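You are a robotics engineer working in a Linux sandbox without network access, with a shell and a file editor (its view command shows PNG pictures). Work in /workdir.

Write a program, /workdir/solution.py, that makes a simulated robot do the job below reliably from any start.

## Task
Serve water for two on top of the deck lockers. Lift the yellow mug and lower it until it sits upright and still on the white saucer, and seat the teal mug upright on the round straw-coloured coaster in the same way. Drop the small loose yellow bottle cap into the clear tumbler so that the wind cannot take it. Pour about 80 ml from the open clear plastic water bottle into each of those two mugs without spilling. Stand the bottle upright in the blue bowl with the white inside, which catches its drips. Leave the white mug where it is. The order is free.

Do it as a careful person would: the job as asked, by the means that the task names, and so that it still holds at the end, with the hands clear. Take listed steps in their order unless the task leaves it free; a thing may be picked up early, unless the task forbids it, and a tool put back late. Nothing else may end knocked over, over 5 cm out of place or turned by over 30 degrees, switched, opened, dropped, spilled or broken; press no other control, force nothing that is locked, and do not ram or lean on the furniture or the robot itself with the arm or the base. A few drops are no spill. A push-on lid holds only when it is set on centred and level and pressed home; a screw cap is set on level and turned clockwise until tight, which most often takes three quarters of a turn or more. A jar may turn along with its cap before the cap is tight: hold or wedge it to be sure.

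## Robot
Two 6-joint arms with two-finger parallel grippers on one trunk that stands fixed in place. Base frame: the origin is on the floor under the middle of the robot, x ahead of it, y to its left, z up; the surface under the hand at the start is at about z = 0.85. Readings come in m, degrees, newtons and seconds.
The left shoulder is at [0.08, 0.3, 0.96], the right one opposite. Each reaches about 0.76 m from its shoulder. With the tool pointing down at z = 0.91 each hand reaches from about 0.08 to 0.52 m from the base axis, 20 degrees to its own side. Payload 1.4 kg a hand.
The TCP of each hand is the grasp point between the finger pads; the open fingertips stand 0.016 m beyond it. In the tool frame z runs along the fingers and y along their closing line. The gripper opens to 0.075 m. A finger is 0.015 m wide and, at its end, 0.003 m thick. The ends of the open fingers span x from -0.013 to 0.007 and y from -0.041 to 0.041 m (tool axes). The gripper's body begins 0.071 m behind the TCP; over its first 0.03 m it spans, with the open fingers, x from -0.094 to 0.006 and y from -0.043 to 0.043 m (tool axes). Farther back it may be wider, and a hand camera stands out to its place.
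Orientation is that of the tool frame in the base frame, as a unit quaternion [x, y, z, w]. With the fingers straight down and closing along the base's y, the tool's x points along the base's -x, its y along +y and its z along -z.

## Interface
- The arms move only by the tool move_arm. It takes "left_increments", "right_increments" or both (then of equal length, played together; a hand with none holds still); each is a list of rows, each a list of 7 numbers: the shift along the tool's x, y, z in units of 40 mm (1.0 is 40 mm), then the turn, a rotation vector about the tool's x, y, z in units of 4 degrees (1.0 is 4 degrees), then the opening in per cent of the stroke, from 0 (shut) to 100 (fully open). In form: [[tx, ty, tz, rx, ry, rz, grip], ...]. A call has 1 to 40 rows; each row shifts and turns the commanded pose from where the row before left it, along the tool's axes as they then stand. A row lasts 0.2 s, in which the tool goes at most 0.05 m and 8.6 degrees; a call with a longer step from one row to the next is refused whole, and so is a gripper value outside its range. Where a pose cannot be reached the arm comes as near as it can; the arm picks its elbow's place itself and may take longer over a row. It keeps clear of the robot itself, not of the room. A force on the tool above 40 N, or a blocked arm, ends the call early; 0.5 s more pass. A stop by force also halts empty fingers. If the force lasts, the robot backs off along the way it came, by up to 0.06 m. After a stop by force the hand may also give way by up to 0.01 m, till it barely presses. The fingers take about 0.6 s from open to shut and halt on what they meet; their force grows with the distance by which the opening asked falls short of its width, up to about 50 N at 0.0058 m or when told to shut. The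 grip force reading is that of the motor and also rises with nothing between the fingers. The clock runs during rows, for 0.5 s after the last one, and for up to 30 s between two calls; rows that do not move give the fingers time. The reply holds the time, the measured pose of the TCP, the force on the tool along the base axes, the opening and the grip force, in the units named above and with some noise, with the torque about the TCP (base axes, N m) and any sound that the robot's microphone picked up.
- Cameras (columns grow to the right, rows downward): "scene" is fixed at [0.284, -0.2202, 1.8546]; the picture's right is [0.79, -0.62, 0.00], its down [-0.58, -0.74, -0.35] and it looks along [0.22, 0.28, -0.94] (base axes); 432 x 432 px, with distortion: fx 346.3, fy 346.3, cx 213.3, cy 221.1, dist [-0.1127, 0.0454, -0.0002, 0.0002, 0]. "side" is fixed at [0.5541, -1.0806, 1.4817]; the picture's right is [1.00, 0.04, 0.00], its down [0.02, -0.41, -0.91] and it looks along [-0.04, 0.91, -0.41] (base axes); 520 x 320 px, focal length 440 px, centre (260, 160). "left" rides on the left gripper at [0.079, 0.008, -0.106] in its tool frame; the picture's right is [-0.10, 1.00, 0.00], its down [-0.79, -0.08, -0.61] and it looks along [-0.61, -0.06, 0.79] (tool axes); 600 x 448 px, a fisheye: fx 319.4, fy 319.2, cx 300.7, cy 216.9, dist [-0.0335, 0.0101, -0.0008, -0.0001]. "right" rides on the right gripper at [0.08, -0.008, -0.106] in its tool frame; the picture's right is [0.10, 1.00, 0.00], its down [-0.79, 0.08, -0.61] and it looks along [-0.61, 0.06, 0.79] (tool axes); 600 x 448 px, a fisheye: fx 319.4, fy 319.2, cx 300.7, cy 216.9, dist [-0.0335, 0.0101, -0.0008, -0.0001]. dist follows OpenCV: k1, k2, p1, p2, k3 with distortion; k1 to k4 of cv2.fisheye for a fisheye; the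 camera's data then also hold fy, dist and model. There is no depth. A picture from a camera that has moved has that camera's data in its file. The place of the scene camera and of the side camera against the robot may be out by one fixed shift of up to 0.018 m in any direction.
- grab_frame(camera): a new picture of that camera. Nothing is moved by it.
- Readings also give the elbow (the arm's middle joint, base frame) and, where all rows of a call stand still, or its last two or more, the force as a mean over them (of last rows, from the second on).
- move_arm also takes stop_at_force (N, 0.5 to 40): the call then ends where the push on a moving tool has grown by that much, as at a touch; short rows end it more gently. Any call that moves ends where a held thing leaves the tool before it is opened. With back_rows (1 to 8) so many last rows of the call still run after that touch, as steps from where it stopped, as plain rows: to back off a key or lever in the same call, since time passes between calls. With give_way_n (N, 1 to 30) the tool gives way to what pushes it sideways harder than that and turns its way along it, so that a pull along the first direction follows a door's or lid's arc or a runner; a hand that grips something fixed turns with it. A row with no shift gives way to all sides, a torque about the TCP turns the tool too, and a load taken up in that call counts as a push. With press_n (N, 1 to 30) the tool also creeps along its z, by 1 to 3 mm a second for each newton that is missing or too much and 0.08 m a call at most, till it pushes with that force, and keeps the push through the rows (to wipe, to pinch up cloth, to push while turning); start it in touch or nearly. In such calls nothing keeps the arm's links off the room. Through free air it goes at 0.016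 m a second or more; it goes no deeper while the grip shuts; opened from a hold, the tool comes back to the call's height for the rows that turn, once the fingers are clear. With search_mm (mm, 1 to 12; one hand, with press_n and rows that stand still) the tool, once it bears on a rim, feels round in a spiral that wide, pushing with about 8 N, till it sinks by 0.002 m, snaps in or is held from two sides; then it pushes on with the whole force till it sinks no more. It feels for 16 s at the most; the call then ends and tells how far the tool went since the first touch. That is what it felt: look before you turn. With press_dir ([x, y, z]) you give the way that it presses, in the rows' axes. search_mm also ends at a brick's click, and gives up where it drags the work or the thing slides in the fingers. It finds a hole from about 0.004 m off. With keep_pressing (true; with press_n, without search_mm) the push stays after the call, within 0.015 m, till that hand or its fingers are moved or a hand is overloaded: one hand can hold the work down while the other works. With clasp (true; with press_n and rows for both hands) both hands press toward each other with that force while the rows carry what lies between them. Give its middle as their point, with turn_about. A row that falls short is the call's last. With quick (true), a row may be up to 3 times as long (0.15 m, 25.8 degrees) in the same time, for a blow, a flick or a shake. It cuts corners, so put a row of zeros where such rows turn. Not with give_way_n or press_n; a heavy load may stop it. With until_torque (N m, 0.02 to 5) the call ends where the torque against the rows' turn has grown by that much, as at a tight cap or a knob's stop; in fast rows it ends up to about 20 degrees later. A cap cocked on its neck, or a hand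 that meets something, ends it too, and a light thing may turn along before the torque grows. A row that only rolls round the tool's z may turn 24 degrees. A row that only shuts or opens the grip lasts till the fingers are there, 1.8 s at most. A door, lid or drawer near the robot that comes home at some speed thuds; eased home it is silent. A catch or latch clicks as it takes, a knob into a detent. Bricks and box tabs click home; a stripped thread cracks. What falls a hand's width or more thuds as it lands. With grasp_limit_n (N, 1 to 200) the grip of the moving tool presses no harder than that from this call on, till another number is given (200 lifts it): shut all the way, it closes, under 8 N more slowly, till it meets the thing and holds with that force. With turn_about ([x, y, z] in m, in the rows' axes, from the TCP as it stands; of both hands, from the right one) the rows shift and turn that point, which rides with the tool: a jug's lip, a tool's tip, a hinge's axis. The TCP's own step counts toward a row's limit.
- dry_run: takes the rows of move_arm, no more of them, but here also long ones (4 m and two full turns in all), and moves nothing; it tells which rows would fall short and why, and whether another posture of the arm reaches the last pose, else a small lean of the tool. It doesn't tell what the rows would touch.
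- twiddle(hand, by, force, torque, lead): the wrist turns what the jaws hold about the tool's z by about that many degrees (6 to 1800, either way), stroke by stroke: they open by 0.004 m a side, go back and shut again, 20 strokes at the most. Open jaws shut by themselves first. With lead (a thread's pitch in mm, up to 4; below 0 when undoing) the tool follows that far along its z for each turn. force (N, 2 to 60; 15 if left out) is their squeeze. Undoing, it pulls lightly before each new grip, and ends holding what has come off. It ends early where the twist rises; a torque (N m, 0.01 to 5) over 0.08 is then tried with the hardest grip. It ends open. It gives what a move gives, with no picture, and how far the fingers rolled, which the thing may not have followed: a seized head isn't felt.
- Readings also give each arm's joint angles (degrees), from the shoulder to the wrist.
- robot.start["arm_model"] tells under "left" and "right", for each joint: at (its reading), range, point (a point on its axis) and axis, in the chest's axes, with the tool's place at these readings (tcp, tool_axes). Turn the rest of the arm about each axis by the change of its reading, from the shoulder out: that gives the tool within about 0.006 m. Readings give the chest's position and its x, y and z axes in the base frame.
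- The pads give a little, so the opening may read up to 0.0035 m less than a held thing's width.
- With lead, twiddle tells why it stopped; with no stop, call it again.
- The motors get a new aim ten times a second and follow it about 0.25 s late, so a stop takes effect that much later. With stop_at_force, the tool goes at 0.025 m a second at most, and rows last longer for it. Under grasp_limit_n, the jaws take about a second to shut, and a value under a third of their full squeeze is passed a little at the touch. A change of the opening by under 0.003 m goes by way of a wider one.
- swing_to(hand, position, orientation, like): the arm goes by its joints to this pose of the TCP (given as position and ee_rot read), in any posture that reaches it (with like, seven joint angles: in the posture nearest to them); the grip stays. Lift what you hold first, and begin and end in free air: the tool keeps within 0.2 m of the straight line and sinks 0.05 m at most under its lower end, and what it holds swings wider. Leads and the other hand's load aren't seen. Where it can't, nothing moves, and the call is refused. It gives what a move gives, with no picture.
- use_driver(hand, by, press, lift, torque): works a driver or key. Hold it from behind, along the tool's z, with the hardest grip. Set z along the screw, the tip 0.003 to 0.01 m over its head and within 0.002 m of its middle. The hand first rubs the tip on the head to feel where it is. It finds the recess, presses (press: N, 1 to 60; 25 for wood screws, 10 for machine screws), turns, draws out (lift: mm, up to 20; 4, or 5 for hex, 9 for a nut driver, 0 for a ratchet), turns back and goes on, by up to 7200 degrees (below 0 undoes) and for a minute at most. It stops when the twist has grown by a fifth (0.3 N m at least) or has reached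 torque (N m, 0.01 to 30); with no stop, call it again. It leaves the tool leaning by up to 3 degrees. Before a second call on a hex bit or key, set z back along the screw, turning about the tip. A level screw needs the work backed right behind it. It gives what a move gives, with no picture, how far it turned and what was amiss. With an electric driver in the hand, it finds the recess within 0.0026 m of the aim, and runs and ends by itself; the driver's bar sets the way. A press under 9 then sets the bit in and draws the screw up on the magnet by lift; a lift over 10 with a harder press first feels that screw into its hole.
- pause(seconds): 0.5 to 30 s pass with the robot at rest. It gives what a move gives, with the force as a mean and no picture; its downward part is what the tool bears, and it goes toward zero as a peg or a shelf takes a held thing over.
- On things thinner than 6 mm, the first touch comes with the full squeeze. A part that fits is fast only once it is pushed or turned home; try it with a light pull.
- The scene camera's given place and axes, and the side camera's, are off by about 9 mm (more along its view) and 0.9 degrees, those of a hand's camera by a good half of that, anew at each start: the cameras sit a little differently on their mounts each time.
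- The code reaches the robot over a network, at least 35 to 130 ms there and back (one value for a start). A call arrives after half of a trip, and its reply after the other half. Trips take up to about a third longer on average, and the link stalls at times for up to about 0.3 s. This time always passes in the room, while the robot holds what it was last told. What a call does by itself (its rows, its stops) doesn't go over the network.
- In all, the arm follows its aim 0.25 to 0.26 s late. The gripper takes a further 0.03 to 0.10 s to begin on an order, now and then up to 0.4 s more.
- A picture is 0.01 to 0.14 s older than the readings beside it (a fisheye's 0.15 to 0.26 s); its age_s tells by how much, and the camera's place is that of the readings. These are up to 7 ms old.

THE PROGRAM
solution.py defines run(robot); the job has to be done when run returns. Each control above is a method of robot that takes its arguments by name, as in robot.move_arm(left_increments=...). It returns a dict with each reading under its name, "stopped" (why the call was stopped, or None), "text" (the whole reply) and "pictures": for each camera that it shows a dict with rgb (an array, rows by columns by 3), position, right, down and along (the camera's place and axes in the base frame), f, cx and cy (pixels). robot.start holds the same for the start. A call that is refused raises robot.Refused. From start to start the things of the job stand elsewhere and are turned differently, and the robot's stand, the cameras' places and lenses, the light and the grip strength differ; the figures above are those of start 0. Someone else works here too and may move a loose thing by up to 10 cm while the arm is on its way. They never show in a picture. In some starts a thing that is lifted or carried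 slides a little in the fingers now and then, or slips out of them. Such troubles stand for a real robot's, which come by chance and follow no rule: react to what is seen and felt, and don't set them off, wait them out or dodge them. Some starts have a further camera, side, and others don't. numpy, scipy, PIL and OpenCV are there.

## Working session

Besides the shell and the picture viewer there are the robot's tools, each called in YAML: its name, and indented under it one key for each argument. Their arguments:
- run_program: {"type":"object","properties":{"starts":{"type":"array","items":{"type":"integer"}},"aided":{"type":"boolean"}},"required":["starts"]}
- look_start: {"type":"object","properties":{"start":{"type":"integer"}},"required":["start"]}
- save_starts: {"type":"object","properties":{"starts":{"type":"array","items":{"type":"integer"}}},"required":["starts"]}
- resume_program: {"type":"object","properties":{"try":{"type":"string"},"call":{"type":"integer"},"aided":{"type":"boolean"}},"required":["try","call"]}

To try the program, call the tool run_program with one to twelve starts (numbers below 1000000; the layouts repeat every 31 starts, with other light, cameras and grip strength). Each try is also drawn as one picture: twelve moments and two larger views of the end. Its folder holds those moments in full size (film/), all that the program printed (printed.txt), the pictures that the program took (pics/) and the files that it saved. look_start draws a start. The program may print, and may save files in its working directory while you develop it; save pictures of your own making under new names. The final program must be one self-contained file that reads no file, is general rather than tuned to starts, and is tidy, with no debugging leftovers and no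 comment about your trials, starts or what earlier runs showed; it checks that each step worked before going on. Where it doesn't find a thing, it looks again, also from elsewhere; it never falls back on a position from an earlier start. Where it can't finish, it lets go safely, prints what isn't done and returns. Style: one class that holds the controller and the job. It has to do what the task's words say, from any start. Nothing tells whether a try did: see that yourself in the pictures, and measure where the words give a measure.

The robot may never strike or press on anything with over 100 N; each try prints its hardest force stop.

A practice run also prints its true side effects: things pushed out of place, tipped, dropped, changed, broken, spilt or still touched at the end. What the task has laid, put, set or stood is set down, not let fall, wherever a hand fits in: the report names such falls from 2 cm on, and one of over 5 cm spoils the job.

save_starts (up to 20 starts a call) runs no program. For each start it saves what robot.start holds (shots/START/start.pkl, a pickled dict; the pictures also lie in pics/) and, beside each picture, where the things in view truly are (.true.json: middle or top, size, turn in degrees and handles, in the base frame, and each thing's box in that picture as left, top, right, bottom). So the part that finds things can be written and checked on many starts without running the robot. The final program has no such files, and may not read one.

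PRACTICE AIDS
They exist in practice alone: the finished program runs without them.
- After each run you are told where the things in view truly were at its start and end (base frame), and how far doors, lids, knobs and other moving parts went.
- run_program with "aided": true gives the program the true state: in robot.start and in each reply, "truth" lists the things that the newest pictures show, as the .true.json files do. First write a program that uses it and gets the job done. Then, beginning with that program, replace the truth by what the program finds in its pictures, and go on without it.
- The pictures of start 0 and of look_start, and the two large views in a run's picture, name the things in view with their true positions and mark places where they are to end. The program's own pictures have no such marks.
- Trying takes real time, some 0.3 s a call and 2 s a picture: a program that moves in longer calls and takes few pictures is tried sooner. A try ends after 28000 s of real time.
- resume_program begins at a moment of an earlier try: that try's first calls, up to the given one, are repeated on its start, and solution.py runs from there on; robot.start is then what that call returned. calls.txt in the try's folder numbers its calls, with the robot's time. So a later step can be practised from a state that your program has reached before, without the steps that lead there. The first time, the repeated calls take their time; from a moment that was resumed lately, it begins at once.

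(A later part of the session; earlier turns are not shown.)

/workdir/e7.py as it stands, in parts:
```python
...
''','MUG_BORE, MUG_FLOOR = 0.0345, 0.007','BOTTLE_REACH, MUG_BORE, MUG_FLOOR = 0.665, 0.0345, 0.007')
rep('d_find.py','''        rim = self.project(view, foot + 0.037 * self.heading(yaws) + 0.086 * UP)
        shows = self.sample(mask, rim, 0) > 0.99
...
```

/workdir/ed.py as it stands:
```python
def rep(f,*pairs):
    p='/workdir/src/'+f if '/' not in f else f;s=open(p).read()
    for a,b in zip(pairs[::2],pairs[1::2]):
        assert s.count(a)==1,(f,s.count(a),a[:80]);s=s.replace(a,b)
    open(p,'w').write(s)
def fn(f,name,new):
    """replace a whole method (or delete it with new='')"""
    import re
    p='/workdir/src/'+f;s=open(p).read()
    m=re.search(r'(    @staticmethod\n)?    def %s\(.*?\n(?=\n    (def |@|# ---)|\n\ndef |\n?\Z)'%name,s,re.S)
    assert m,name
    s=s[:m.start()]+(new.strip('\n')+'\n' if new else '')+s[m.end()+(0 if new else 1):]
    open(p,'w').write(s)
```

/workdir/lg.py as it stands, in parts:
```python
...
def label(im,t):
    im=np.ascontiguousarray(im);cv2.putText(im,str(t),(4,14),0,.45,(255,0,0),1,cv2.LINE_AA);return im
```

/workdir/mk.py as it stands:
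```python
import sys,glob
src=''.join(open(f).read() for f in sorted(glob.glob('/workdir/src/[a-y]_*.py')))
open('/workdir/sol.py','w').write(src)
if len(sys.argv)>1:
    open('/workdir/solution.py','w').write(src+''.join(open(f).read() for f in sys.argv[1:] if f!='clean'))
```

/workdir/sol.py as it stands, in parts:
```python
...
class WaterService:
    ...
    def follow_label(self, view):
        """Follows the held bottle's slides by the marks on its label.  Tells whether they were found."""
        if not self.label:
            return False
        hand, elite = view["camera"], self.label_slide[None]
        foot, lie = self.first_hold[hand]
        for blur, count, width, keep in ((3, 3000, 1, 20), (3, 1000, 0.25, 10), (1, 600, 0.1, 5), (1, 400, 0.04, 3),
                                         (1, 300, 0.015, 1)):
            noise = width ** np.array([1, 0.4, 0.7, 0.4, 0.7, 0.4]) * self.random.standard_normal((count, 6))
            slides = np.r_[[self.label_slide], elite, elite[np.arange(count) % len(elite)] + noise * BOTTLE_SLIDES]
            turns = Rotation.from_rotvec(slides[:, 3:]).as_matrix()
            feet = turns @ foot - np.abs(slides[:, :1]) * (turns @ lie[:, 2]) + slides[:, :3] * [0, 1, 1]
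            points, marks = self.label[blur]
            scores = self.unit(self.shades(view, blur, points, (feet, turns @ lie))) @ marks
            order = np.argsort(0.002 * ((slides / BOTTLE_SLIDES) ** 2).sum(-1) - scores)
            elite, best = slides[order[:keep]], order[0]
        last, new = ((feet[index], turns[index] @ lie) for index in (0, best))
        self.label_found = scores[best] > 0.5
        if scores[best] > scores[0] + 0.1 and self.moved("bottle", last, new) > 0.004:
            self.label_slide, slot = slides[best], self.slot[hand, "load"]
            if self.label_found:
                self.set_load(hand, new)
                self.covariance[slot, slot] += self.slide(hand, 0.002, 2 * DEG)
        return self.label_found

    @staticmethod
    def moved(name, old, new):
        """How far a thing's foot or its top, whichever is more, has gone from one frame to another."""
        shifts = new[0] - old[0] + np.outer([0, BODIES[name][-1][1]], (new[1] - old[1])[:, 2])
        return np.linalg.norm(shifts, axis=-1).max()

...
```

```bash
cd /workdir; export OMP_NUM_THREADS=1; cat > e.py <<'EOF'
from ed import *
rep('d_find.py','''        self.label_found = scores[best] > 0.5
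        if scores[best] > scores[0] + 0.1 and self.moved("bottle", last, new) > 0.004:
            self.label_slide, slot = slides[best], self.slot[hand, "load"]
            if self.label_found:
''','''        moved = self.moved("bottle", last, new) * (scores[best] > scores[0] + 0.1)
        if moved > 0.004:
            self.label_slide, slot = slides[best], self.slot[hand, "load"]
            if scores[best] > 0.5:
''','''        return self.label_found
''','''        self.label_found = scores[best] > 0.5 and moved < 0.025
        return self.label_found
''','''"""Follows the held bottle's slides by the marks on its label.  Tells whether they were found."""''',
'''"""Follows the held bottle's slides by the marks on its label.  Tells whether they were found near where
        they were last; if not, the hold is in doubt."""''')
EOF
python e.py; python mk.py dbg.py slidet.py; awk 'length>120' sol.py; python smoke.py; grep -n -A28 "def follow_label" sol.py
```

```text
Water is served.
800:    def follow_label(self, view):
801-        """Follows the held bottle's slides by the marks on its label.  Tells whether they were found near where
802-        they were last; if not, the hold is in doubt."""
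803-        if not self.label:
804-            return False
805-        hand, elite = view["camera"], self.label_slide[None]
806-        foot, lie = self.first_hold[hand]
807-        for blur, count, width, keep in ((3, 3000, 1, 20), (3, 1000, 0.25, 10), (1, 600, 0.1, 5), (1, 400, 0.04, 3),
808-                                         (1, 300, 0.015, 1)):
809-            noise = width ** np.array([1, 0.4, 0.7, 0.4, 0.7, 0.4]) * self.random.standard_normal((count, 6))
810-            slides = np.r_[[self.label_slide], elite, elite[np.arange(count) % len(elite)] + noise * BOTTLE_SLIDES]
811-            turns = Rotation.from_rotvec(slides[:, 3:]).as_matrix()
812-            feet = turns @ foot - np.abs(slides[:, :1]) * (turns @ lie[:, 2]) + slides[:, :3] * [0, 1, 1]
813-            points, marks = self.label[blur]
814-            scores = self.unit(self.shades(view, blur, points, (feet, turns @ lie))) @ marks
815-            order = np.argsort(0.002 * ((slides / BOTTLE_SLIDES) ** 2).sum(-1) - scores)
816-            elite, best = slides[order[:keep]], order[0]
817-        last, new = ((feet[index], turns[index] @ lie) for index in (0, best))
818-        moved = self.moved("bottle", last, new) * (scores[best] > scores[0] + 0.1)
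819-        if moved > 0.004:
820-            self.label_slide, slot = slides[best], self.slot[hand, "load"]
821-            if scores[best] > 0.5:
822-                self.set_load(hand, new)
823-                self.covariance[slot, slot] += self.slide(hand, 0.002, 2 * DEG)
824-        self.label_found = scores[best] > 0.5 and moved < 0.025
825-        return self.label_found
826-
827-    @staticmethod
828-    def moved(name, old, new):
```

run_program:
  starts: [236,227]
  aided: true

```text
start 236: the program ran to its end; ended at 595 s after 367 calls; force stops 0; side effects: picnic water tipped; bowl broken; spilled 252 ml or g; picnic water was dropped, not set down; something was spilt; picture: runs/028_start236/film.png
truly, at the start (base frame, m): mug middle [0.496, -0.061, 0.894], turned 155.0 degrees; woven coaster middle [0.694, -0.061, 0.852], turned 111.0 degrees; lid middle [0.479, 0.27, 0.856], turned 0.0 degrees; deck tumbler middle [0.481, 0.068, 0.896], turned 175.0 degrees; mug middle [0.62, 0.26, 0.894], turned -129.0 degrees; saucer middle [0.68, 0.1, 0.86], turned 92.0 degrees; picnic water bottle middle [0.571, -0.225, 0.956], turned 138.0 degrees; bowl middle [0.534, -0.374, 0.879], turned -116.0 degrees; mug middle [0.748, -0.42, 0.894], turned 0.0 degrees; picnic mat middle [0.629, 0.579, 0.852]; game locker door middle [0.419, -0.245, 0.47], turned to 0.0 degrees (shut 0.0, open 95.0); towel locker door middle [0.419, 0.205, 0.47], turned to 0.0 degrees (shut 0.0, open 95.0); deck cloth middle [0.631, -0.671, 0.853]
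truly, at the end (base frame, m): mug middle [0.496, -0.061, 0.894], turned 155.0 degrees; woven coaster middle [0.694, -0.061, 0.852], turned 111.0 degrees; lid middle [0.479, 0.27, 0.856], turned 0.0 degrees; deck tumbler middle [0.481, 0.068, 0.896], turned 175.0 degrees; mug middle [0.62, 0.26, 0.894], turned -129.0 degrees; saucer middle [0.68, 0.1, 0.86], turned 92.0 degrees; picnic water bottle middle [0.38, -0.409, 0.031], turned 178.0 degrees; bowl middle [51.651, 10.307, -60.029], turned -32.0 degrees
truly, parts that move: game locker door turns from 0 (shut) to 95 (open) degrees: 0 at the start, 0 to 0 on the way, 0 at the end; towel locker door turns from 0 (shut) to 95 (open) degrees: 0 at the start, 0 to 0 on the way, 0 at the end
side camera 0
88 s: the right hand does not come to rest
139 s: the bottle does not show where it was let go
202 s: the grasp missed the bottle
260 s: the grasp missed the bottle
319 s: the grasp missed the bottle
377 s: the grasp missed the bottle
436 s: the grasp missed the bottle
494 s: the grasp missed the bottle
551 s: the grasp missed the bottle
['the cap is not on or in the tumbler', 'the teal mug is not on or in the coaster', 'the yellow mug is not on or in the saucer', 'the bottle is not on or in the bowl', 'the teal mug holds 0 ml', 'the yellow mug holds 0 ml']

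start 227: the program ran to its end; ended at 358 s after 236 calls; force stops 0; side effects: none; picture: runs/028_start227/film.png
truly, at the start (base frame, m): mug middle [0.51, -0.07, 0.894], turned -75.0 degrees; woven coaster middle [0.686, -0.106, 0.852], turned -57.0 degrees; lid middle [0.539, 0.27, 0.856], turned 0.0 degrees; deck tumbler middle [0.464, 0.163, 0.896], turned -9.0 degrees; mug middle [0.743, 0.268, 0.894], turned 84.0 degrees; saucer middle [0.7, 0.112, 0.86], turned 91.0 degrees; picnic water bottle middle [0.517, -0.187, 0.956], turned 171.0 degrees; bowl middle [0.651, -0.397, 0.879], turned 104.0 degrees; picnic mat middle [0.629, 0.579, 0.852]; mug middle [0.808, -0.42, 0.894], turned 0.0 degrees; game locker door middle [0.419, -0.245, 0.47], turned to 0.0 degrees (shut 0.0, open 95.0); towel locker door middle [0.419, 0.205, 0.47], turned to 0.0 degrees (shut 0.0, open 95.0); deck cloth middle [0.631, -0.671, 0.853]
truly, at the end (base frame, m): mug middle [0.51, -0.07, 0.894], turned -75.0 degrees; woven coaster middle [0.686, -0.106, 0.852], turned -57.0 degrees; lid middle [0.539, 0.27, 0.856], turned 0.0 degrees; deck tumbler middle [0.464, 0.163, 0.896], turned -9.0 degrees; mug middle [0.743, 0.268, 0.894], turned 84.0 degrees; saucer middle [0.7, 0.112, 0.86], turned 91.0 degrees; picnic water bottle middle [0.659, -0.394, 0.964], turned 112.0 degrees; bowl middle [0.654, -0.397, 0.879], turned 103.0 degrees
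truly, parts that move: game locker door turns from 0 (shut) to 95 (open) degrees: 0 at the start, 0 to 0 on the way, 0 at the end; towel locker door turns from 0 (shut) to 95 (open) degrees: 0 at the start, 0 to 0 on the way, 0 at the end
side camera 0
83 s: the bottle slipped as it was lifted
242 s: the bottle came to rest off its place
['the cap is not on or in the tumbler', 'the teal mug is not on or in the coaster', 'the yellow mug is not on or in the saucer', 'the teal mug holds 0 ml', 'the yellow mug holds 0 ml']
```

```bash
cd /workdir && ls && ls bak && ls -d tries/* 2>/dev/null | tail -5; cat show.sh; cat slidet.py
```

```text
a0.txt
a1.txt
ag.py
ag0.pkl
ag1.pkl
ag2.py
bak
bl.py
bl2.py
d0.txt
d1.txt
dbg.py
dbgm.py
dry.py
dryall.sh
e.py
e1.py
e2.py
e3.py
e4.py
e5.py
e6.py
e7.py
e8.py
e9.py
ed.py
feat.py
fin.py
fit0.py
fl.npy
fm.py
fm2.py
fm3.py
fm_009_start0.pkl
fm_009_start1.pkl
fm_009_start12.pkl
fm_009_start24.pkl
full.py
k0.py
lg.py
lib0.py
lv.py
lv2.py
mk.py
mkx.sh
moved.py
mv.py
mz.py
off.py
ov.py
ov2.py
pics
r0.txt
r12.txt
resume.py
rl.py
rs.py
rs2.py
runs
s1.py
shots
show.sh
sl.py
slidet.py
smoke.py
smokem.py
sol.py
solution.py
src
start0
sv.py
t.py
t1.py
t10.py
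t11.py
t12.py
t13.py
t14.py
t15.py
t16.py
t17.py
t2.py
t20.py
t21.py
t22.py
t23.py
t24.py
t25.py
t26.py
t27.py
t28.py
t29.py
t3.py
t30.py
t31.py
t32.py
t4.py
t5.py
t6.py
t7.py
t8.py
t9.py
t9b.py
tr.py
util.py
v
vw.py
wd.py
we.py
we2.py
we3.py
wv.py
x1.py
x2.py
x3.py
x4.py
s020
s022
s024
s025
s026
solution_020.py
src_008
src_009
src_009b
src_010
src_015pre
# show.sh run from to [filter-out]
awk -v a=$2 -v b=$3 '$1>=a && $1<=b' runs/$1/log.txt | grep -v "${4:-zzzz}" | sed "s/np.float64//g;s/array//g;s/  */ /g;s/'TRUE', //;s/picnic water //;s/, 'mid'.*//" | cut -c1-190

class Dbg(Dbg):
    """Practice harness: only the bottle is handled, and at chosen lifts it is left behind by some centimetres."""
    lifts = 0
    def take_load(s, hand, name):
        super().take_load(hand, name); s.lifts += 1
        drop = {1: 0.055, 3: 0.058}.get(s.lifts)
        s.behind = drop
    behind = None
    def play(s, hand, joints, weights=None, **k):
        if s.behind and weights is not None and len(joints) == 10:
            drop, s.behind, name = s.behind, None, s.held[hand]
            start = s.as_pose(*s.true_frame(hand, s.wanted[hand])); end = s.as_pose(*s.true_frame(hand, joints[-1]))
            drop = min(drop, 0.137 - s.hold_height(s.load_frame(hand)))
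            s.say('HARNESS drop', drop)
            s.opening[hand] = STROKE; super().play(hand, [s.wanted[hand]] * 4, np.zeros(4))
            up = s.joints_for(hand, start + np.outer(np.r_[np.linspace(0.2, 1, 5), 1, 1] * drop, np.r_[UP, 0, 0, 0]))[0]
            super().play(hand, up, np.zeros(7))
            s.opening[hand] = 0.0; super().play(hand, [up[-1]] * 7, np.zeros(7))
            if end[2] > start[2] + drop: super().play(hand, joints[-2:], weights[-2:])
            else: joints[-1] = up[-1]
            return
        return super().play(hand, joints, weights, **k)
    def serve(s):
        s.tried(s.wake); s.attempt(s.survey); home = s.foot('bottle')
        s.attempt(s.seat, 'bottle')
        s.attempt(lambda: s.place(s.pick('bottle', home), lambda: home))
        s.attempt(s.seat, 'bottle')
        for hand in SIDE: s.attempt(s.park, hand)
        s.look(*s.fixed); print(s.undone())
    def __init__(s, robot):
        if robot.start['left_position'][0] * 1e4 % 2 < 1 or True:
            keep = int(robot.start['pictures']['scene']['rgb'].sum()) % 2
            if not keep: robot.start = dict(robot.start, pictures={k: v for k, v in robot.start['pictures'].items() if k != 'side'})
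            print('side camera', keep)
        super().__init__(robot)
```

```bash
cd /workdir && bash show.sh 028_start236 20 140 'settle\|lip miss\|plan_placing\|-> .array\|things' | cut -c1-220 | head -120
```

```text
 20 42.0 look right tea69 bot47
 24 46.5 look right tea82 bot58
 25 48.7 grip right 0.0 7
 26 51.3 -> width 0.0597 40.1 err [ 0.6 -0.4 0.2] None
 27 51.3 lift right 4.6
 27 51.3 HARNESS drop 0.055
 32 58.3 LABEL False [43.4 -1.9 -3.2] [ 1.8 -4.9 0.8]
 33 58.3 WIDE bottle [132.1 14.2 28.6] [-55.3 -6.1 -13.9]
 33 58.3 look right tea70 coa92 bot36
 33 58.3 look scene bow91 sau99 yel67 tea64 coa91 whi96 cap99 tum99 bot38
 33 58.3 load bottle foot [ 562.4 -223. 47.3] tilt [0.8 1.6] inhand [85.7 -0.6 17.1] [-55.6 1.2 -14. ] W 4.7 w 59.7 run -1 ('bottle', [0.571, -0.224, 0.957], 'tilt', 0, [0.851, 1.064]
 33 58.3 travel left [ 534.7 -115.8 1114. -67.1 20.8 82.8]
 36 65.6 look left tea92 whi66 bot19
 36 65.6 look right tea74 coa93
 36 65.6 load bottle foot [ 565. -222.7 49.4] tilt [0.3 1.5] inhand [83.9 -0.5 18.6] [-55.4 1.2 -14.4] W 4.7 w 59.7 run -2 ('bottle', [0.571, -0.224, 0.958], 'tilt', 0, [0.851, 1.065]
 36 65.6 place right .
 36 65.6 travel left [ 456.1 -155.5 1154.7 -73.6 14. 99.7]
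 37 68.3 travel right [ 531.4 -371.9 1021.9 -8.5 14.6 1.2]
 40 70.5 LABEL False [43.4 -1.9 -3.2] [ 1.8 -4.9 0.8]
 40 70.5 WIDE bottle [132.8 0.3 28.6] [-55.6 -0.3 -13.9]
 40 70.5 look right coa94 bot42
 40 70.5 look scene bow92 sau99 yel67 tea58 coa91 whi96 cap99 tum99 bot37
 40 70.5 load bottle foot [ 558.8 -280.2 78.3] tilt [0.5 1. ] inhand [83.8 -0.4 19.3] [-55.5 1.4 -14.2] W 4.7 w 59.7 run -2 ('bottle', [0.564, -0.283, 0.986], 'tilt', 1, [0.879, 1.093]
 40 70.5 travel right [ 529.7 -371.8 1021.9 -8.5 14.3 1.4]
 44 73.9 locate bowl True [ 527.3 -369.9 850. ] [ 499.8 -451.8 850. ]
 44 73.9 look right bot22
 44 73.9 look scene bow9 sau99 yel67 tea58 coa91 whi96 cap99 tum99 bot39
 44 73.9 look left bow91 whi82 bot7
 44 73.9 load bottle foot [ 535.6 -357.6 88.2] tilt [-0.7 -0.5] inhand [83.9 -0.4 20. ] [-55.5 1.4 -14.1] W 4.7 w 59.7 run -2 ('bottle', [0.538, -0.367, 0.997], 'tilt', 3, [0.889, 1.106]
 44 73.9 travel right [ 500.5 -453.9 1022.2 -19. 14.3 1.5]
 48 77.4 locate bowl True [ 499.4 -452. 850. ] [ 455.7 -531.3 850. ]
 48 77.4 look right bot58
 48 77.4 look scene bow-2 sau99 yel67 tea58 coa91 whi96 cap99 tum99 bot46
 48 77.4 look left bow82 whi80 bot-18
 48 77.4 load bottle foot [ 509.4 -440.5 89.5] tilt [-1.7 -0.3] inhand [83.2 -0.6 20.7] [-55.4 1.5 -14.7] W 4.7 w 59.7 run -2 ('bottle', [0.509, -0.453, 0.999], 'tilt', 3, [0.89, 1.107]
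 48 77.4 travel right [ 456. -533.4 1021.8 -30.3 14.9 1.5]
 52 80.8 LABEL True [42.5 -0.5 -5.2] [ 2. -7.7 -0.2]
 52 80.8 locate bowl False [ 455.6 -531.1 850. ] [ 455.6 -531.1 850. ]
 52 80.8 look right whi90 bot38
 52 80.8 look scene bow4 sau99 yel66 tea58 coa91 whi96 cap99 tum99 bot21
 52 80.8 look left bow-2 whi83 bot49
 52 80.8 load bottle foot [ 461.1 -541.2 47.1] tilt [-6.4 3.6] inhand [123.3 -2. 37.2] [-53.4 0.6 -20.7] W 4.7 w 59.7 run 39 ('bottle', [0.458, -0.543, 0.997], 'tilt', 3, [0.888, 1.105]
 52 80.8 travel right [ 464.4 -535.7 1064.4 -30.3 21.1 0.7]
 56 84.2 locate bowl False [ 455.8 -530.6 850. ] [ 455.8 -530.6 850. ]
 56 84.2 look right whi20 bot39
 56 84.2 look scene bow2 sau99 yel66 tea59 coa91 whi96 cap99 tum99
 56 84.2 look left bow-4 whi83 bot56
 56 84.2 load bottle foot [ 462.8 -535.1 93.5] tilt [-3.8 1.3] inhand [120.9 -1.6 42.2] [-52.2 0.3 -23.6] W 4.7 w 59.7 run 37 ('bottle', [0.466, -0.54, 1.043], 'tilt', 6, [0.933, 1.154]
 58 87.8 !! RuntimeError('the right hand does not come to rest')
 58 87.8 !! RuntimeError('the right hand does not come to rest')
 58 87.8 recover
 58 87.8 travel left [ 228.2 539.1 1094.6 54.4 61.7 -0.8]
 59 95.4 survey
 60 95.4 travel left [ 347.6 249.6 1116.9 -10.7 66.6 -1.1]
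 64 99.0 locate bowl True [ 455.7 -530.4 850. ] [ 369.8 -515.8 850. ]
 64 99.0 look left sau99 yel85 tea74 coa85 whi73 cap99 tum90
 64 99.0 look right whi55 bot8
 64 99.0 look scene bow44 sau99 yel66 tea62 coa91 whi96 cap99 tum99 bot-40
 64 99.0 load bottle foot [ 456.2 -531. 85.2] tilt [-0.2 -0. ] inhand [120.9 -1.6 42.4] [-52.2 0.3 -23.7] W 4.7 w 59.7 run 37 ('bottle', [0.465, -0.539, 1.035], 'tilt', 9, [0.922, 1.147]
 64 99.0 seat bottle
 64 99.0 set_aside right
 64 99.0 place right .
 64 99.0 travel left [ 431.4 -319.8 1110.5 -56.2 3.4 -110.4]
 65 105.8 travel right [ 505.7 -499.3 1004.6 -28.1 24.4 0.4]
 67 105.8 look right whi55 bot8
 67 105.8 look scene bow45 sau99 yel66 tea57 coa91 whi96 cap99 tum99 bot-33
 67 105.8 load bottle foot [ 456.6 -530.8 85.3] tilt [-0.2 -0.1] inhand [120.9 -1.6 42.5] [-52.2 0.3 -23.6] W 4.7 w 59.7 run 37 ('bottle', [0.465, -0.539, 1.035], 'tilt', 9, [0.923, 1.148]
 67 105.8 travel right [ 505.6 -499.2 1004.7 -28.1 24.4 0.4]
 71 108.9 LABEL False [42.5 -0.5 -5.2] [ 2. -7.7 -0.2]
 71 108.9 SLID bottle
 71 108.9 WIDE bottle [143.7 15.4 31.5] [-55.3 -6.1 -13.9]
 71 108.9 locate bowl False [ 370.7 -515.6 850. ] [ 370.7 -515.6 850. ]
 71 108.9 look right whi74 bot7
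 71 108.9 look scene bow-8 sau99 yel66 tea56 coa91 whi96 cap99 tum99 bot21
 71 108.9 look left whi62 bot42
 71 108.9 load bottle foot [ 429.9 -457.5 37.7] tilt [ 21.7 -13.1] inhand [142.4 -0.4 -25.4] [-57.3 -0.3 1.5] W 4.7 w 59.7 run 59 ('bottle', [0.503, -0.502, 0.982], 'tilt', 9, [0.87, 1.094]
 71 108.9 travel right [ 510.2 -510.6 1020. -50.1 -1.5 -0.3]
 75 114.2 LABEL True [43.6 -2.3 -7. ] [ 1.6 -7.3 1.4]
 75 114.2 locate bowl False [ 371.3 -515.4 850. ] [ 371.3 -515.4 850. ]
 75 114.2 look right bot7
 75 114.2 look scene bow-10 sau99 yel66 tea56 coa91 whi96 cap99 tum99 bot33
 75 114.2 look left whi56
 75 114.2 load bottle foot [ 522.2 -537.6 47.2] tilt [-13.7 18.1] inhand [122.7 -0.9 27.9] [-52.9 -0.7 -21.9] W 4.7 w 59.7 run 34 ('bottle', [0.518, -0.523, 1.003], 'tilt', 18, [0.888, 1.118
 75 114.2 travel right [ 513.7 -505.7 1001. -38.1 22.5 -0.8]
 79 118.1 LABEL False [43.6 -2.3 -7. ] [ 1.6 -7.3 1.4]
 79 118.1 SLID bottle
 79 118.1 WIDE bottle [139.6 -14.6 46.4] [-53.6 5.4 -19.6]
 79 118.1 locate bowl False [ 371.3 -515.4 850. ] [ 371.3 -515.4 850. ]
 79 118.1 look right whi63 bot35
 79 118.1 look scene bow-9 sau99 yel65 tea54 coa91 whi96 cap99 tum99
 79 118.1 look left bow5 whi50 bot38
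 79 118.1 load bottle foot [ 479.5 -482.1 32.3] tilt [ 4.6 -3.4] inhand [132.9 -2.7 5.7] [-55.3 -0.1 -15.1] W 4.7 w 59.7 run 42 ('bottle', [0.52, -0.507, 0.983], 'tilt', 5, [0.873, 1.093]
 79 118.1 travel right [ 518.7 -513.3 1006.7 -44.1 15.3 -0.1]
 83 121.7 locate bowl False [ 371.4 -515.3 850. ] [ 371.4 -515.3 850. ]
 83 121.7 look right bot-15
 83 121.7 look scene bow-12 sau99 yel65 tea54 coa91 whi96 cap99 tum99
 83 121.7 look left bow-8 whi51 bot-3
 83 121.7 load bottle foot [ 494.8 -496.4 35.5] tilt [ 0.6 -0.9] inhand [131.8 -3.5 3.6] [-55.7 0.1 -13.4] W 4.7 w 59.7 run 41 ('bottle', [0.525, -0.519, 0.987], 'tilt', 1, [0.88, 1.094]
 90 127.7 locate bowl False [ 371.5 -515.2 850. ] [ 371.5 -515.2 850. ]
 90 127.7 look right bot-28
 90 127.7 look scene bow-16 sau99 yel65 tea55 coa91 whi96 cap99 tum99
 90 127.7 look left bow-2 whi47 bot35
 90 127.7 load bottle foot [ 495. -496.2 15.4] tilt [0.2 0.4] inhand [131.4 -4.1 3.8] [-55.7 0.2 -13.4] W 4.7 w 59.7 run 41 ('bottle', [0.524, -0.515, 0.967], 'tilt', 2, [0.859, 1.075]
 92 131.1 lower right [ 517.3 -511. 976.7 -44.1 13.5 0.2]
 93 134.1 -> width 0.0597 40.5 err [ 2.4 -1.1 8.1] [ 500.6 -497.2 5.7]
 94 134.1 LABEL False [43.6 -2.3 -7. ] [ 1.6 -7.3 1.4]
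 95 134.1 WIDE bottle [ 93.2 -20. 29.9] [-52.7 11.1 -19.6]
 95 134.1 look right bot24
 95 134.1 look scene bow-15 sau99 yel65 tea56 coa91 whi96 cap99 tum99
 95 134.1 load bottle foot [ 501.1 -496.9 5.6] tilt [-1.5 0.7] inhand [131.5 -4.1 3.8] [-55.7 0.2 -13.4] W 4.7 w 59.7 run 41 ('bottle', [0.527, -0.516, 0.959], 'tilt', 4, [0.851, 1.068]
 95 134.1 step_back right
 95 134.1 grip right 0.075 5
 96 136.6 -> width 0.0746 0.4 err [-0.3 -0.4 -0.3] None
100 139.4 locate bowl False [ 371. -514. 850.] [ 371. -514. 850.]
100 139.4 locate bottle False [ 505.7 -519.2 850. ] [ 505.7 -519.2 850. ]
100 139.4 look right bot22
100 139.4 look scene bow-5 sau99 yel65 tea54 coa91 whi96 cap99 tum99 bot-2
100 139.4 look left whi52
100 139.4 !! RuntimeError('the bottle does not show where it was let go')
100 139.4 !! RuntimeError('the bottle does not show where it was let go')
```

```bash
cd /workdir && cp -r src bak/s028 && cat src/d_find.py
```

```text
    # ------------------------------------------------------------------ finding things

    @staticmethod
    def lattice(centre, half, step):
        x, y = np.meshgrid(*(np.arange(-int(size / step), int(size / step) + 1) * step for size in half))
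        return centre + np.stack([x.ravel(), y.ravel(), 0 * x.ravel()], -1)

    def resting(self, name, feet):
        """These places at the height at which the thing would rest there, on the lockers or on its seat."""
        feet = np.array(feet)
        feet[..., 2] = TOP
        if name in SEATS and SEATS[name][0] in self.known:
            seat, height = SEATS[name]
            feet[..., 2] += height * (np.linalg.norm((feet - self.foot(seat))[..., :2], axis=-1) < BODIES[seat][0][0])
        return feet

    @staticmethod
    def paired(name, other):
        return any({thing, seat} == {name, other} for thing, (seat, _) in SEATS.items())

    def match(self, views, name, feet, masks, reach):
        """How well a thing would fit the pictures at each of these feet: up to 1, and 0 where it is unseen."""
        total, count = np.sum([self.evidence(view, name, feet, mask, reach) for view, mask in zip(views, masks)], 0)
        return total / (count + 4 * len(OUTLINES[name]) + 6)

    def search(self, name, views, centre, half):
        """The best vacant place for a thing within a rectangle, and its match."""
        masks = [self.free_mask(view, name) for view in views]
        feet = self.lattice(centre, half, 0.008)
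        for other in self.known:
            if other != name and not self.paired(name, other):
                least = min(BODIES[name][0][0], 0.065) + min(BODIES[other][0][0], 0.065) - 0.02
                feet = feet[np.hypot(*(feet - self.foot(other))[:, :2].T) > least]
        feet = self.resting(name, feet)
        best = feet[np.argsort(-self.match(views, name, feet, masks, 0.006))[:12]]
        feet = np.concatenate([self.lattice(foot, (0.006, 0.006), 0.002) for foot in best])
        scores = self.match(views, name, feet, masks, 0.003)
        return feet[scores.argmax()], scores.max()

    def locate(self, name, views, centre=AREA[0], half=AREA[1], least=0.33):
        """Searches for a thing and tracks it from where it is found.  Tells whether it was."""
        foot, score = self.search(name, views, centre, half)
        if score > least:
            self.put(name, foot, 0.02)
            for view in sorted(views, key=lambda view: -(self.agreement([view], name) or 0)):
                self.fit([view], [name], self.state.copy())
        return score > least

    def agreement(self, views, name):
        """The mean edge evidence for a thing being where it is believed to be, or None if too little shows."""
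        total, count = np.sum([self.support(view, name) for view in views], 0)
        return total / count if count >= 12 else None

    def sees(self, views, name):
        total, count = np.sum([self.support(view, name) for view in views], 0)
        return total > SURE[name] * max(count, 12)

    def doubted(self, views, name):
        """Whether the pictures as a whole, or one from a hand, speak against the belief about a thing."""
        groups = [views] + [[view] for view in views if view["camera"] in SIDE]
        agreements = [self.agreement(group, name) for group in groups]
        return any(agreement is not None and agreement < SURE[name] for agreement in agreements)

    def look(self, *cameras):
        """Takes pictures, updates the filter, and tracks down whatever has been moved or has slid."""
        views = [self.snap(camera) for camera in cameras]
        followed = {"bottle": self.follow_label(view) for view in views if self.held.get(view["camera"]) == "bottle"}
        for view in views:
            self.absorb(view)
        slid = [name for name in self.loads()
                if name != "cap" and not followed.get(name) and (self.track_load(name, views) or name in followed)]
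        doubted = [name for name in self.known if self.doubted(views, name)]
        for camera in self.fixed:
            if (slid or doubted) and camera not in cameras:
                views.append(self.snap(camera))
                self.absorb(views[-1])
        for name in slid:
            if name in followed or self.doubted(views, name):
                self.refit_load(name, views, self.likeliest_slip(name, views))
        for name in doubted:
            agreement = self.agreement(views, name) or 0
            if agreement < SURE[name] + 0.15:
                self.locate(name, views, self.foot(name), (0.13, 0.13), max(0.3, agreement + 0.05))
        for view in views:
            for name in MUGS:
                if name in self.known:
                    self.vote_handle(view, name)
        return views

    def shades(self, view, blur, points, frames):
        """The light and dark, at this scale, on points of a load that has these frames in the hand that looks."""
        (eye, axes), (feet, lies) = self.mount[view["camera"]], frames
        rays = np.float32(points) @ np.float32(lies.swapaxes(-1, -2) @ axes) + np.float32((feet - eye) @ axes)[:, None]
        fine, broad = (cv2.GaussianBlur(np.log(view["image"].mean(-1) + 12), (0, 0), k * blur) for k in (1, 2.5))
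        return self.sample(np.tanh((fine - broad) / (0.06 * blur)), self.lens(view, rays), 0)

    def learn_label(self, hand):
        """Notes the boldest marks on the label of the bottle that this hand has just grasped."""
        view = self.snap(hand)
        self.absorb(view)
        foot, lie = self.first_hold[hand] = self.load_frame(hand)
        facing = np.arctan2(*((self.mount[hand][0] - foot) @ lie)[1::-1])
        around, heights = np.meshgrid(facing + np.linspace(-60, 60, 100) * DEG, np.linspace(0.064, 0.119, 100))
        points, self.label_slide = 0.0328 * self.heading(around.ravel()) + heights.reshape(-1, 1) * UP, np.zeros(6)
        for blur in (1, 3):
            shades = self.shades(view, blur, points, (foot[None], lie[None]))[0]
            bold = np.argsort(-np.abs(shades))[:2100 * blur:3 * blur ** 2]
            self.label[blur] = points[bold], self.unit(shades[bold])

    def follow_label(self, view):
        """Follows the held bottle's slides by the marks on its label.  Tells whether they were found near where
        they were last; if not, the hold is in doubt."""
        if not self.label:
            return False
        hand, elite = view["camera"], self.label_slide[None]
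        foot, lie = self.first_hold[hand]
        for blur, count, width, keep in ((3, 3000, 1, 20), (3, 1000, 0.25, 10), (1, 600, 0.1, 5), (1, 400, 0.04, 3),
                                         (1, 300, 0.015, 1)):
            noise = width ** np.array([1, 0.4, 0.7, 0.4, 0.7, 0.4]) * self.random.standard_normal((count, 6))
            slides = np.r_[[self.label_slide], elite, elite[np.arange(count) % len(elite)] + noise * BOTTLE_SLIDES]
            turns = Rotation.from_rotvec(slides[:, 3:]).as_matrix()
            feet = turns @ foot - np.abs(slides[:, :1]) * (turns @ lie[:, 2]) + slides[:, :3] * [0, 1, 1]
            points, marks = self.label[blur]
            scores = self.unit(self.shades(view, blur, points, (feet, turns @ lie))) @ marks
            order = np.argsort(0.002 * ((slides / BOTTLE_SLIDES) ** 2).sum(-1) - scores)
            elite, best = slides[order[:keep]], order[0]
        last, new = ((feet[index], turns[index] @ lie) for index in (0, best))
        moved = self.moved("bottle", last, new) * (scores[best] > scores[0] + 0.1)
        if moved > 0.004:
            self.label_slide, slot = slides[best], self.slot[hand, "load"]
            if scores[best] > 0.5:
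                self.set_load(hand, new)
                self.covariance[slot, slot] += self.slide(hand, 0.002, 2 * DEG)
        self.label_found = scores[best] > 0.5 and moved < 0.025
        return self.label_found

    @staticmethod
    def moved(name, old, new):
        """How far a thing's foot or its top, whichever is more, has gone from one frame to another."""
        shifts = new[0] - old[0] + np.outer([0, BODIES[name][-1][1]], (new[1] - old[1])[:, 2])
        return np.linalg.norm(shifts, axis=-1).max()

    def track_load(self, name, views):
        """Follows a load's small slides; a mug may have run down to its rim.  Tells whether anything is amiss."""
        refits = [self.refit_load(name, views, self.slid(self.load_frame(self.holder(name)), drop))
                  for drop in ((0.012, 0.0) if name in MUGS else (0.0,))]
        return any(refits) or self.doubted(views, name)

    def likeliest_slip(self, name, views):
        """The frame that fits the pictures best, of all to which a load may have slid since it was grasped."""
        hand, slips = self.holder(name), []
        (position, axes), first = self.true_frame(hand), self.first_hold[hand]
        highest = np.interp(self.reply[hand + "_width"], *TAPER) + 0.01 if name == "bottle" else BODIES[name][0][1]
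        drops = np.arange(0, highest - self.hold_height(first), 0.003)
        masks = [(view, self.masks(view, [name])[name]) for view in views]
        for turn in np.array(list(product([0], range(-24, 25, 6), range(-12, 13, 6)))) * DEG:
            feet, lie = self.slid(first, drops, Rotation.from_rotvec(turn).as_matrix())
            places = position + feet @ axes.T
            scores = sum(self.evidence(view, name, places, mask, 0.004, axes @ lie)[0] for view, mask in masks)
            scores = scores - 40 * turn @ turn - 100 * drops - 1e3 * (places[:, 2] < TOP - 0.008) * (drops > 0)
            slips.append((scores.max(), feet[scores.argmax()], lie))
        return max(slips, key=lambda slip: slip[0])[1:]

    def refit_load(self, name, views, start):
        """Fits a load anew from this frame on.  Keeps that, and says so, if it has not crept upward and fits
        better, by the more the farther it has gone."""
        hand, before = self.holder(name), (self.state.copy(), self.covariance.copy())
        total, count = np.sum([self.support(view, name) for view in views], 0)
        slot, old = self.slot[hand, "load"], self.load_frame(hand)
        self.set_load(hand, start)
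        prior, spread = self.state.copy(), self.slide(hand, 0.007, 7 * DEG)
        root, sights = np.linalg.cholesky(spread), []
        for view in views:
            self.place_camera(view)
            edges = self.edges(view, self.masks(view, [name]))
            if edges:
                sights.append((view, edges, self.twists(view, [name])[name][:, slot] @ root))
        self.state[slot] += root @ self.likeliest(sights)
        self.covariance[slot, slot] += spread
        self.fit(views, [name], prior)
        new = self.load_frame(hand)
        gain = sum(self.support(view, name)[0] for view in views) - total
        slid = (gain > 2 + 0.04 * count + 300 * min(self.moved(name, old, new), 0.025)
                and self.hold_height(new) > self.hold_height(self.first_hold[hand]) - 0.007)
        if not slid:
            self.state, self.covariance = before
        for view in views:
            self.place_camera(view)
        return slid

    def vote_handle(self, view, name):
        """Gathers evidence for the side on which a mug has its handle, from the colour beside its body."""
        foot, yaws = self.foot(name), np.arange(72) * 5 * DEG
        mask, image = self.free_mask(view, name, foot), self.channel(view, OUTLINES[name][0][3])
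        rim = foot + 0.037 * self.heading(yaws) + 0.086 * UP
        shows = self.in_sight(view, mask, rim - view["eye"])
        if shows.sum() < 20 or not self.sees([view], name):
            return
        body = self.project(view, foot + self.hull_points(name)[0] * [1.08, 1.08, 1.03])
        cv2.fillConvexPoly(mask, cv2.convexHull(body.astype(np.int32)), 0)
        points = foot + HANDLE[:, :1] * self.heading(yaws)[:, None] + HANDLE[:, 1:] * UP
        colour, own = (self.sample(image, self.project(view, part), 0) for part in (points, rim[shows]))
        votes = np.clip(3 * (colour / max(np.percentile(own, 70), 0.3) - 0.6), -1, 1)
        votes *= self.in_sight(view, mask, points - view["eye"])
        self.votes[name] = 0.9 * self.votes.get(name, 0) + votes.sum(-1)
        self.handle[name] = yaws[sum(np.roll(self.votes[name], k) for k in (-1, 0, 1)).argmax()]
```

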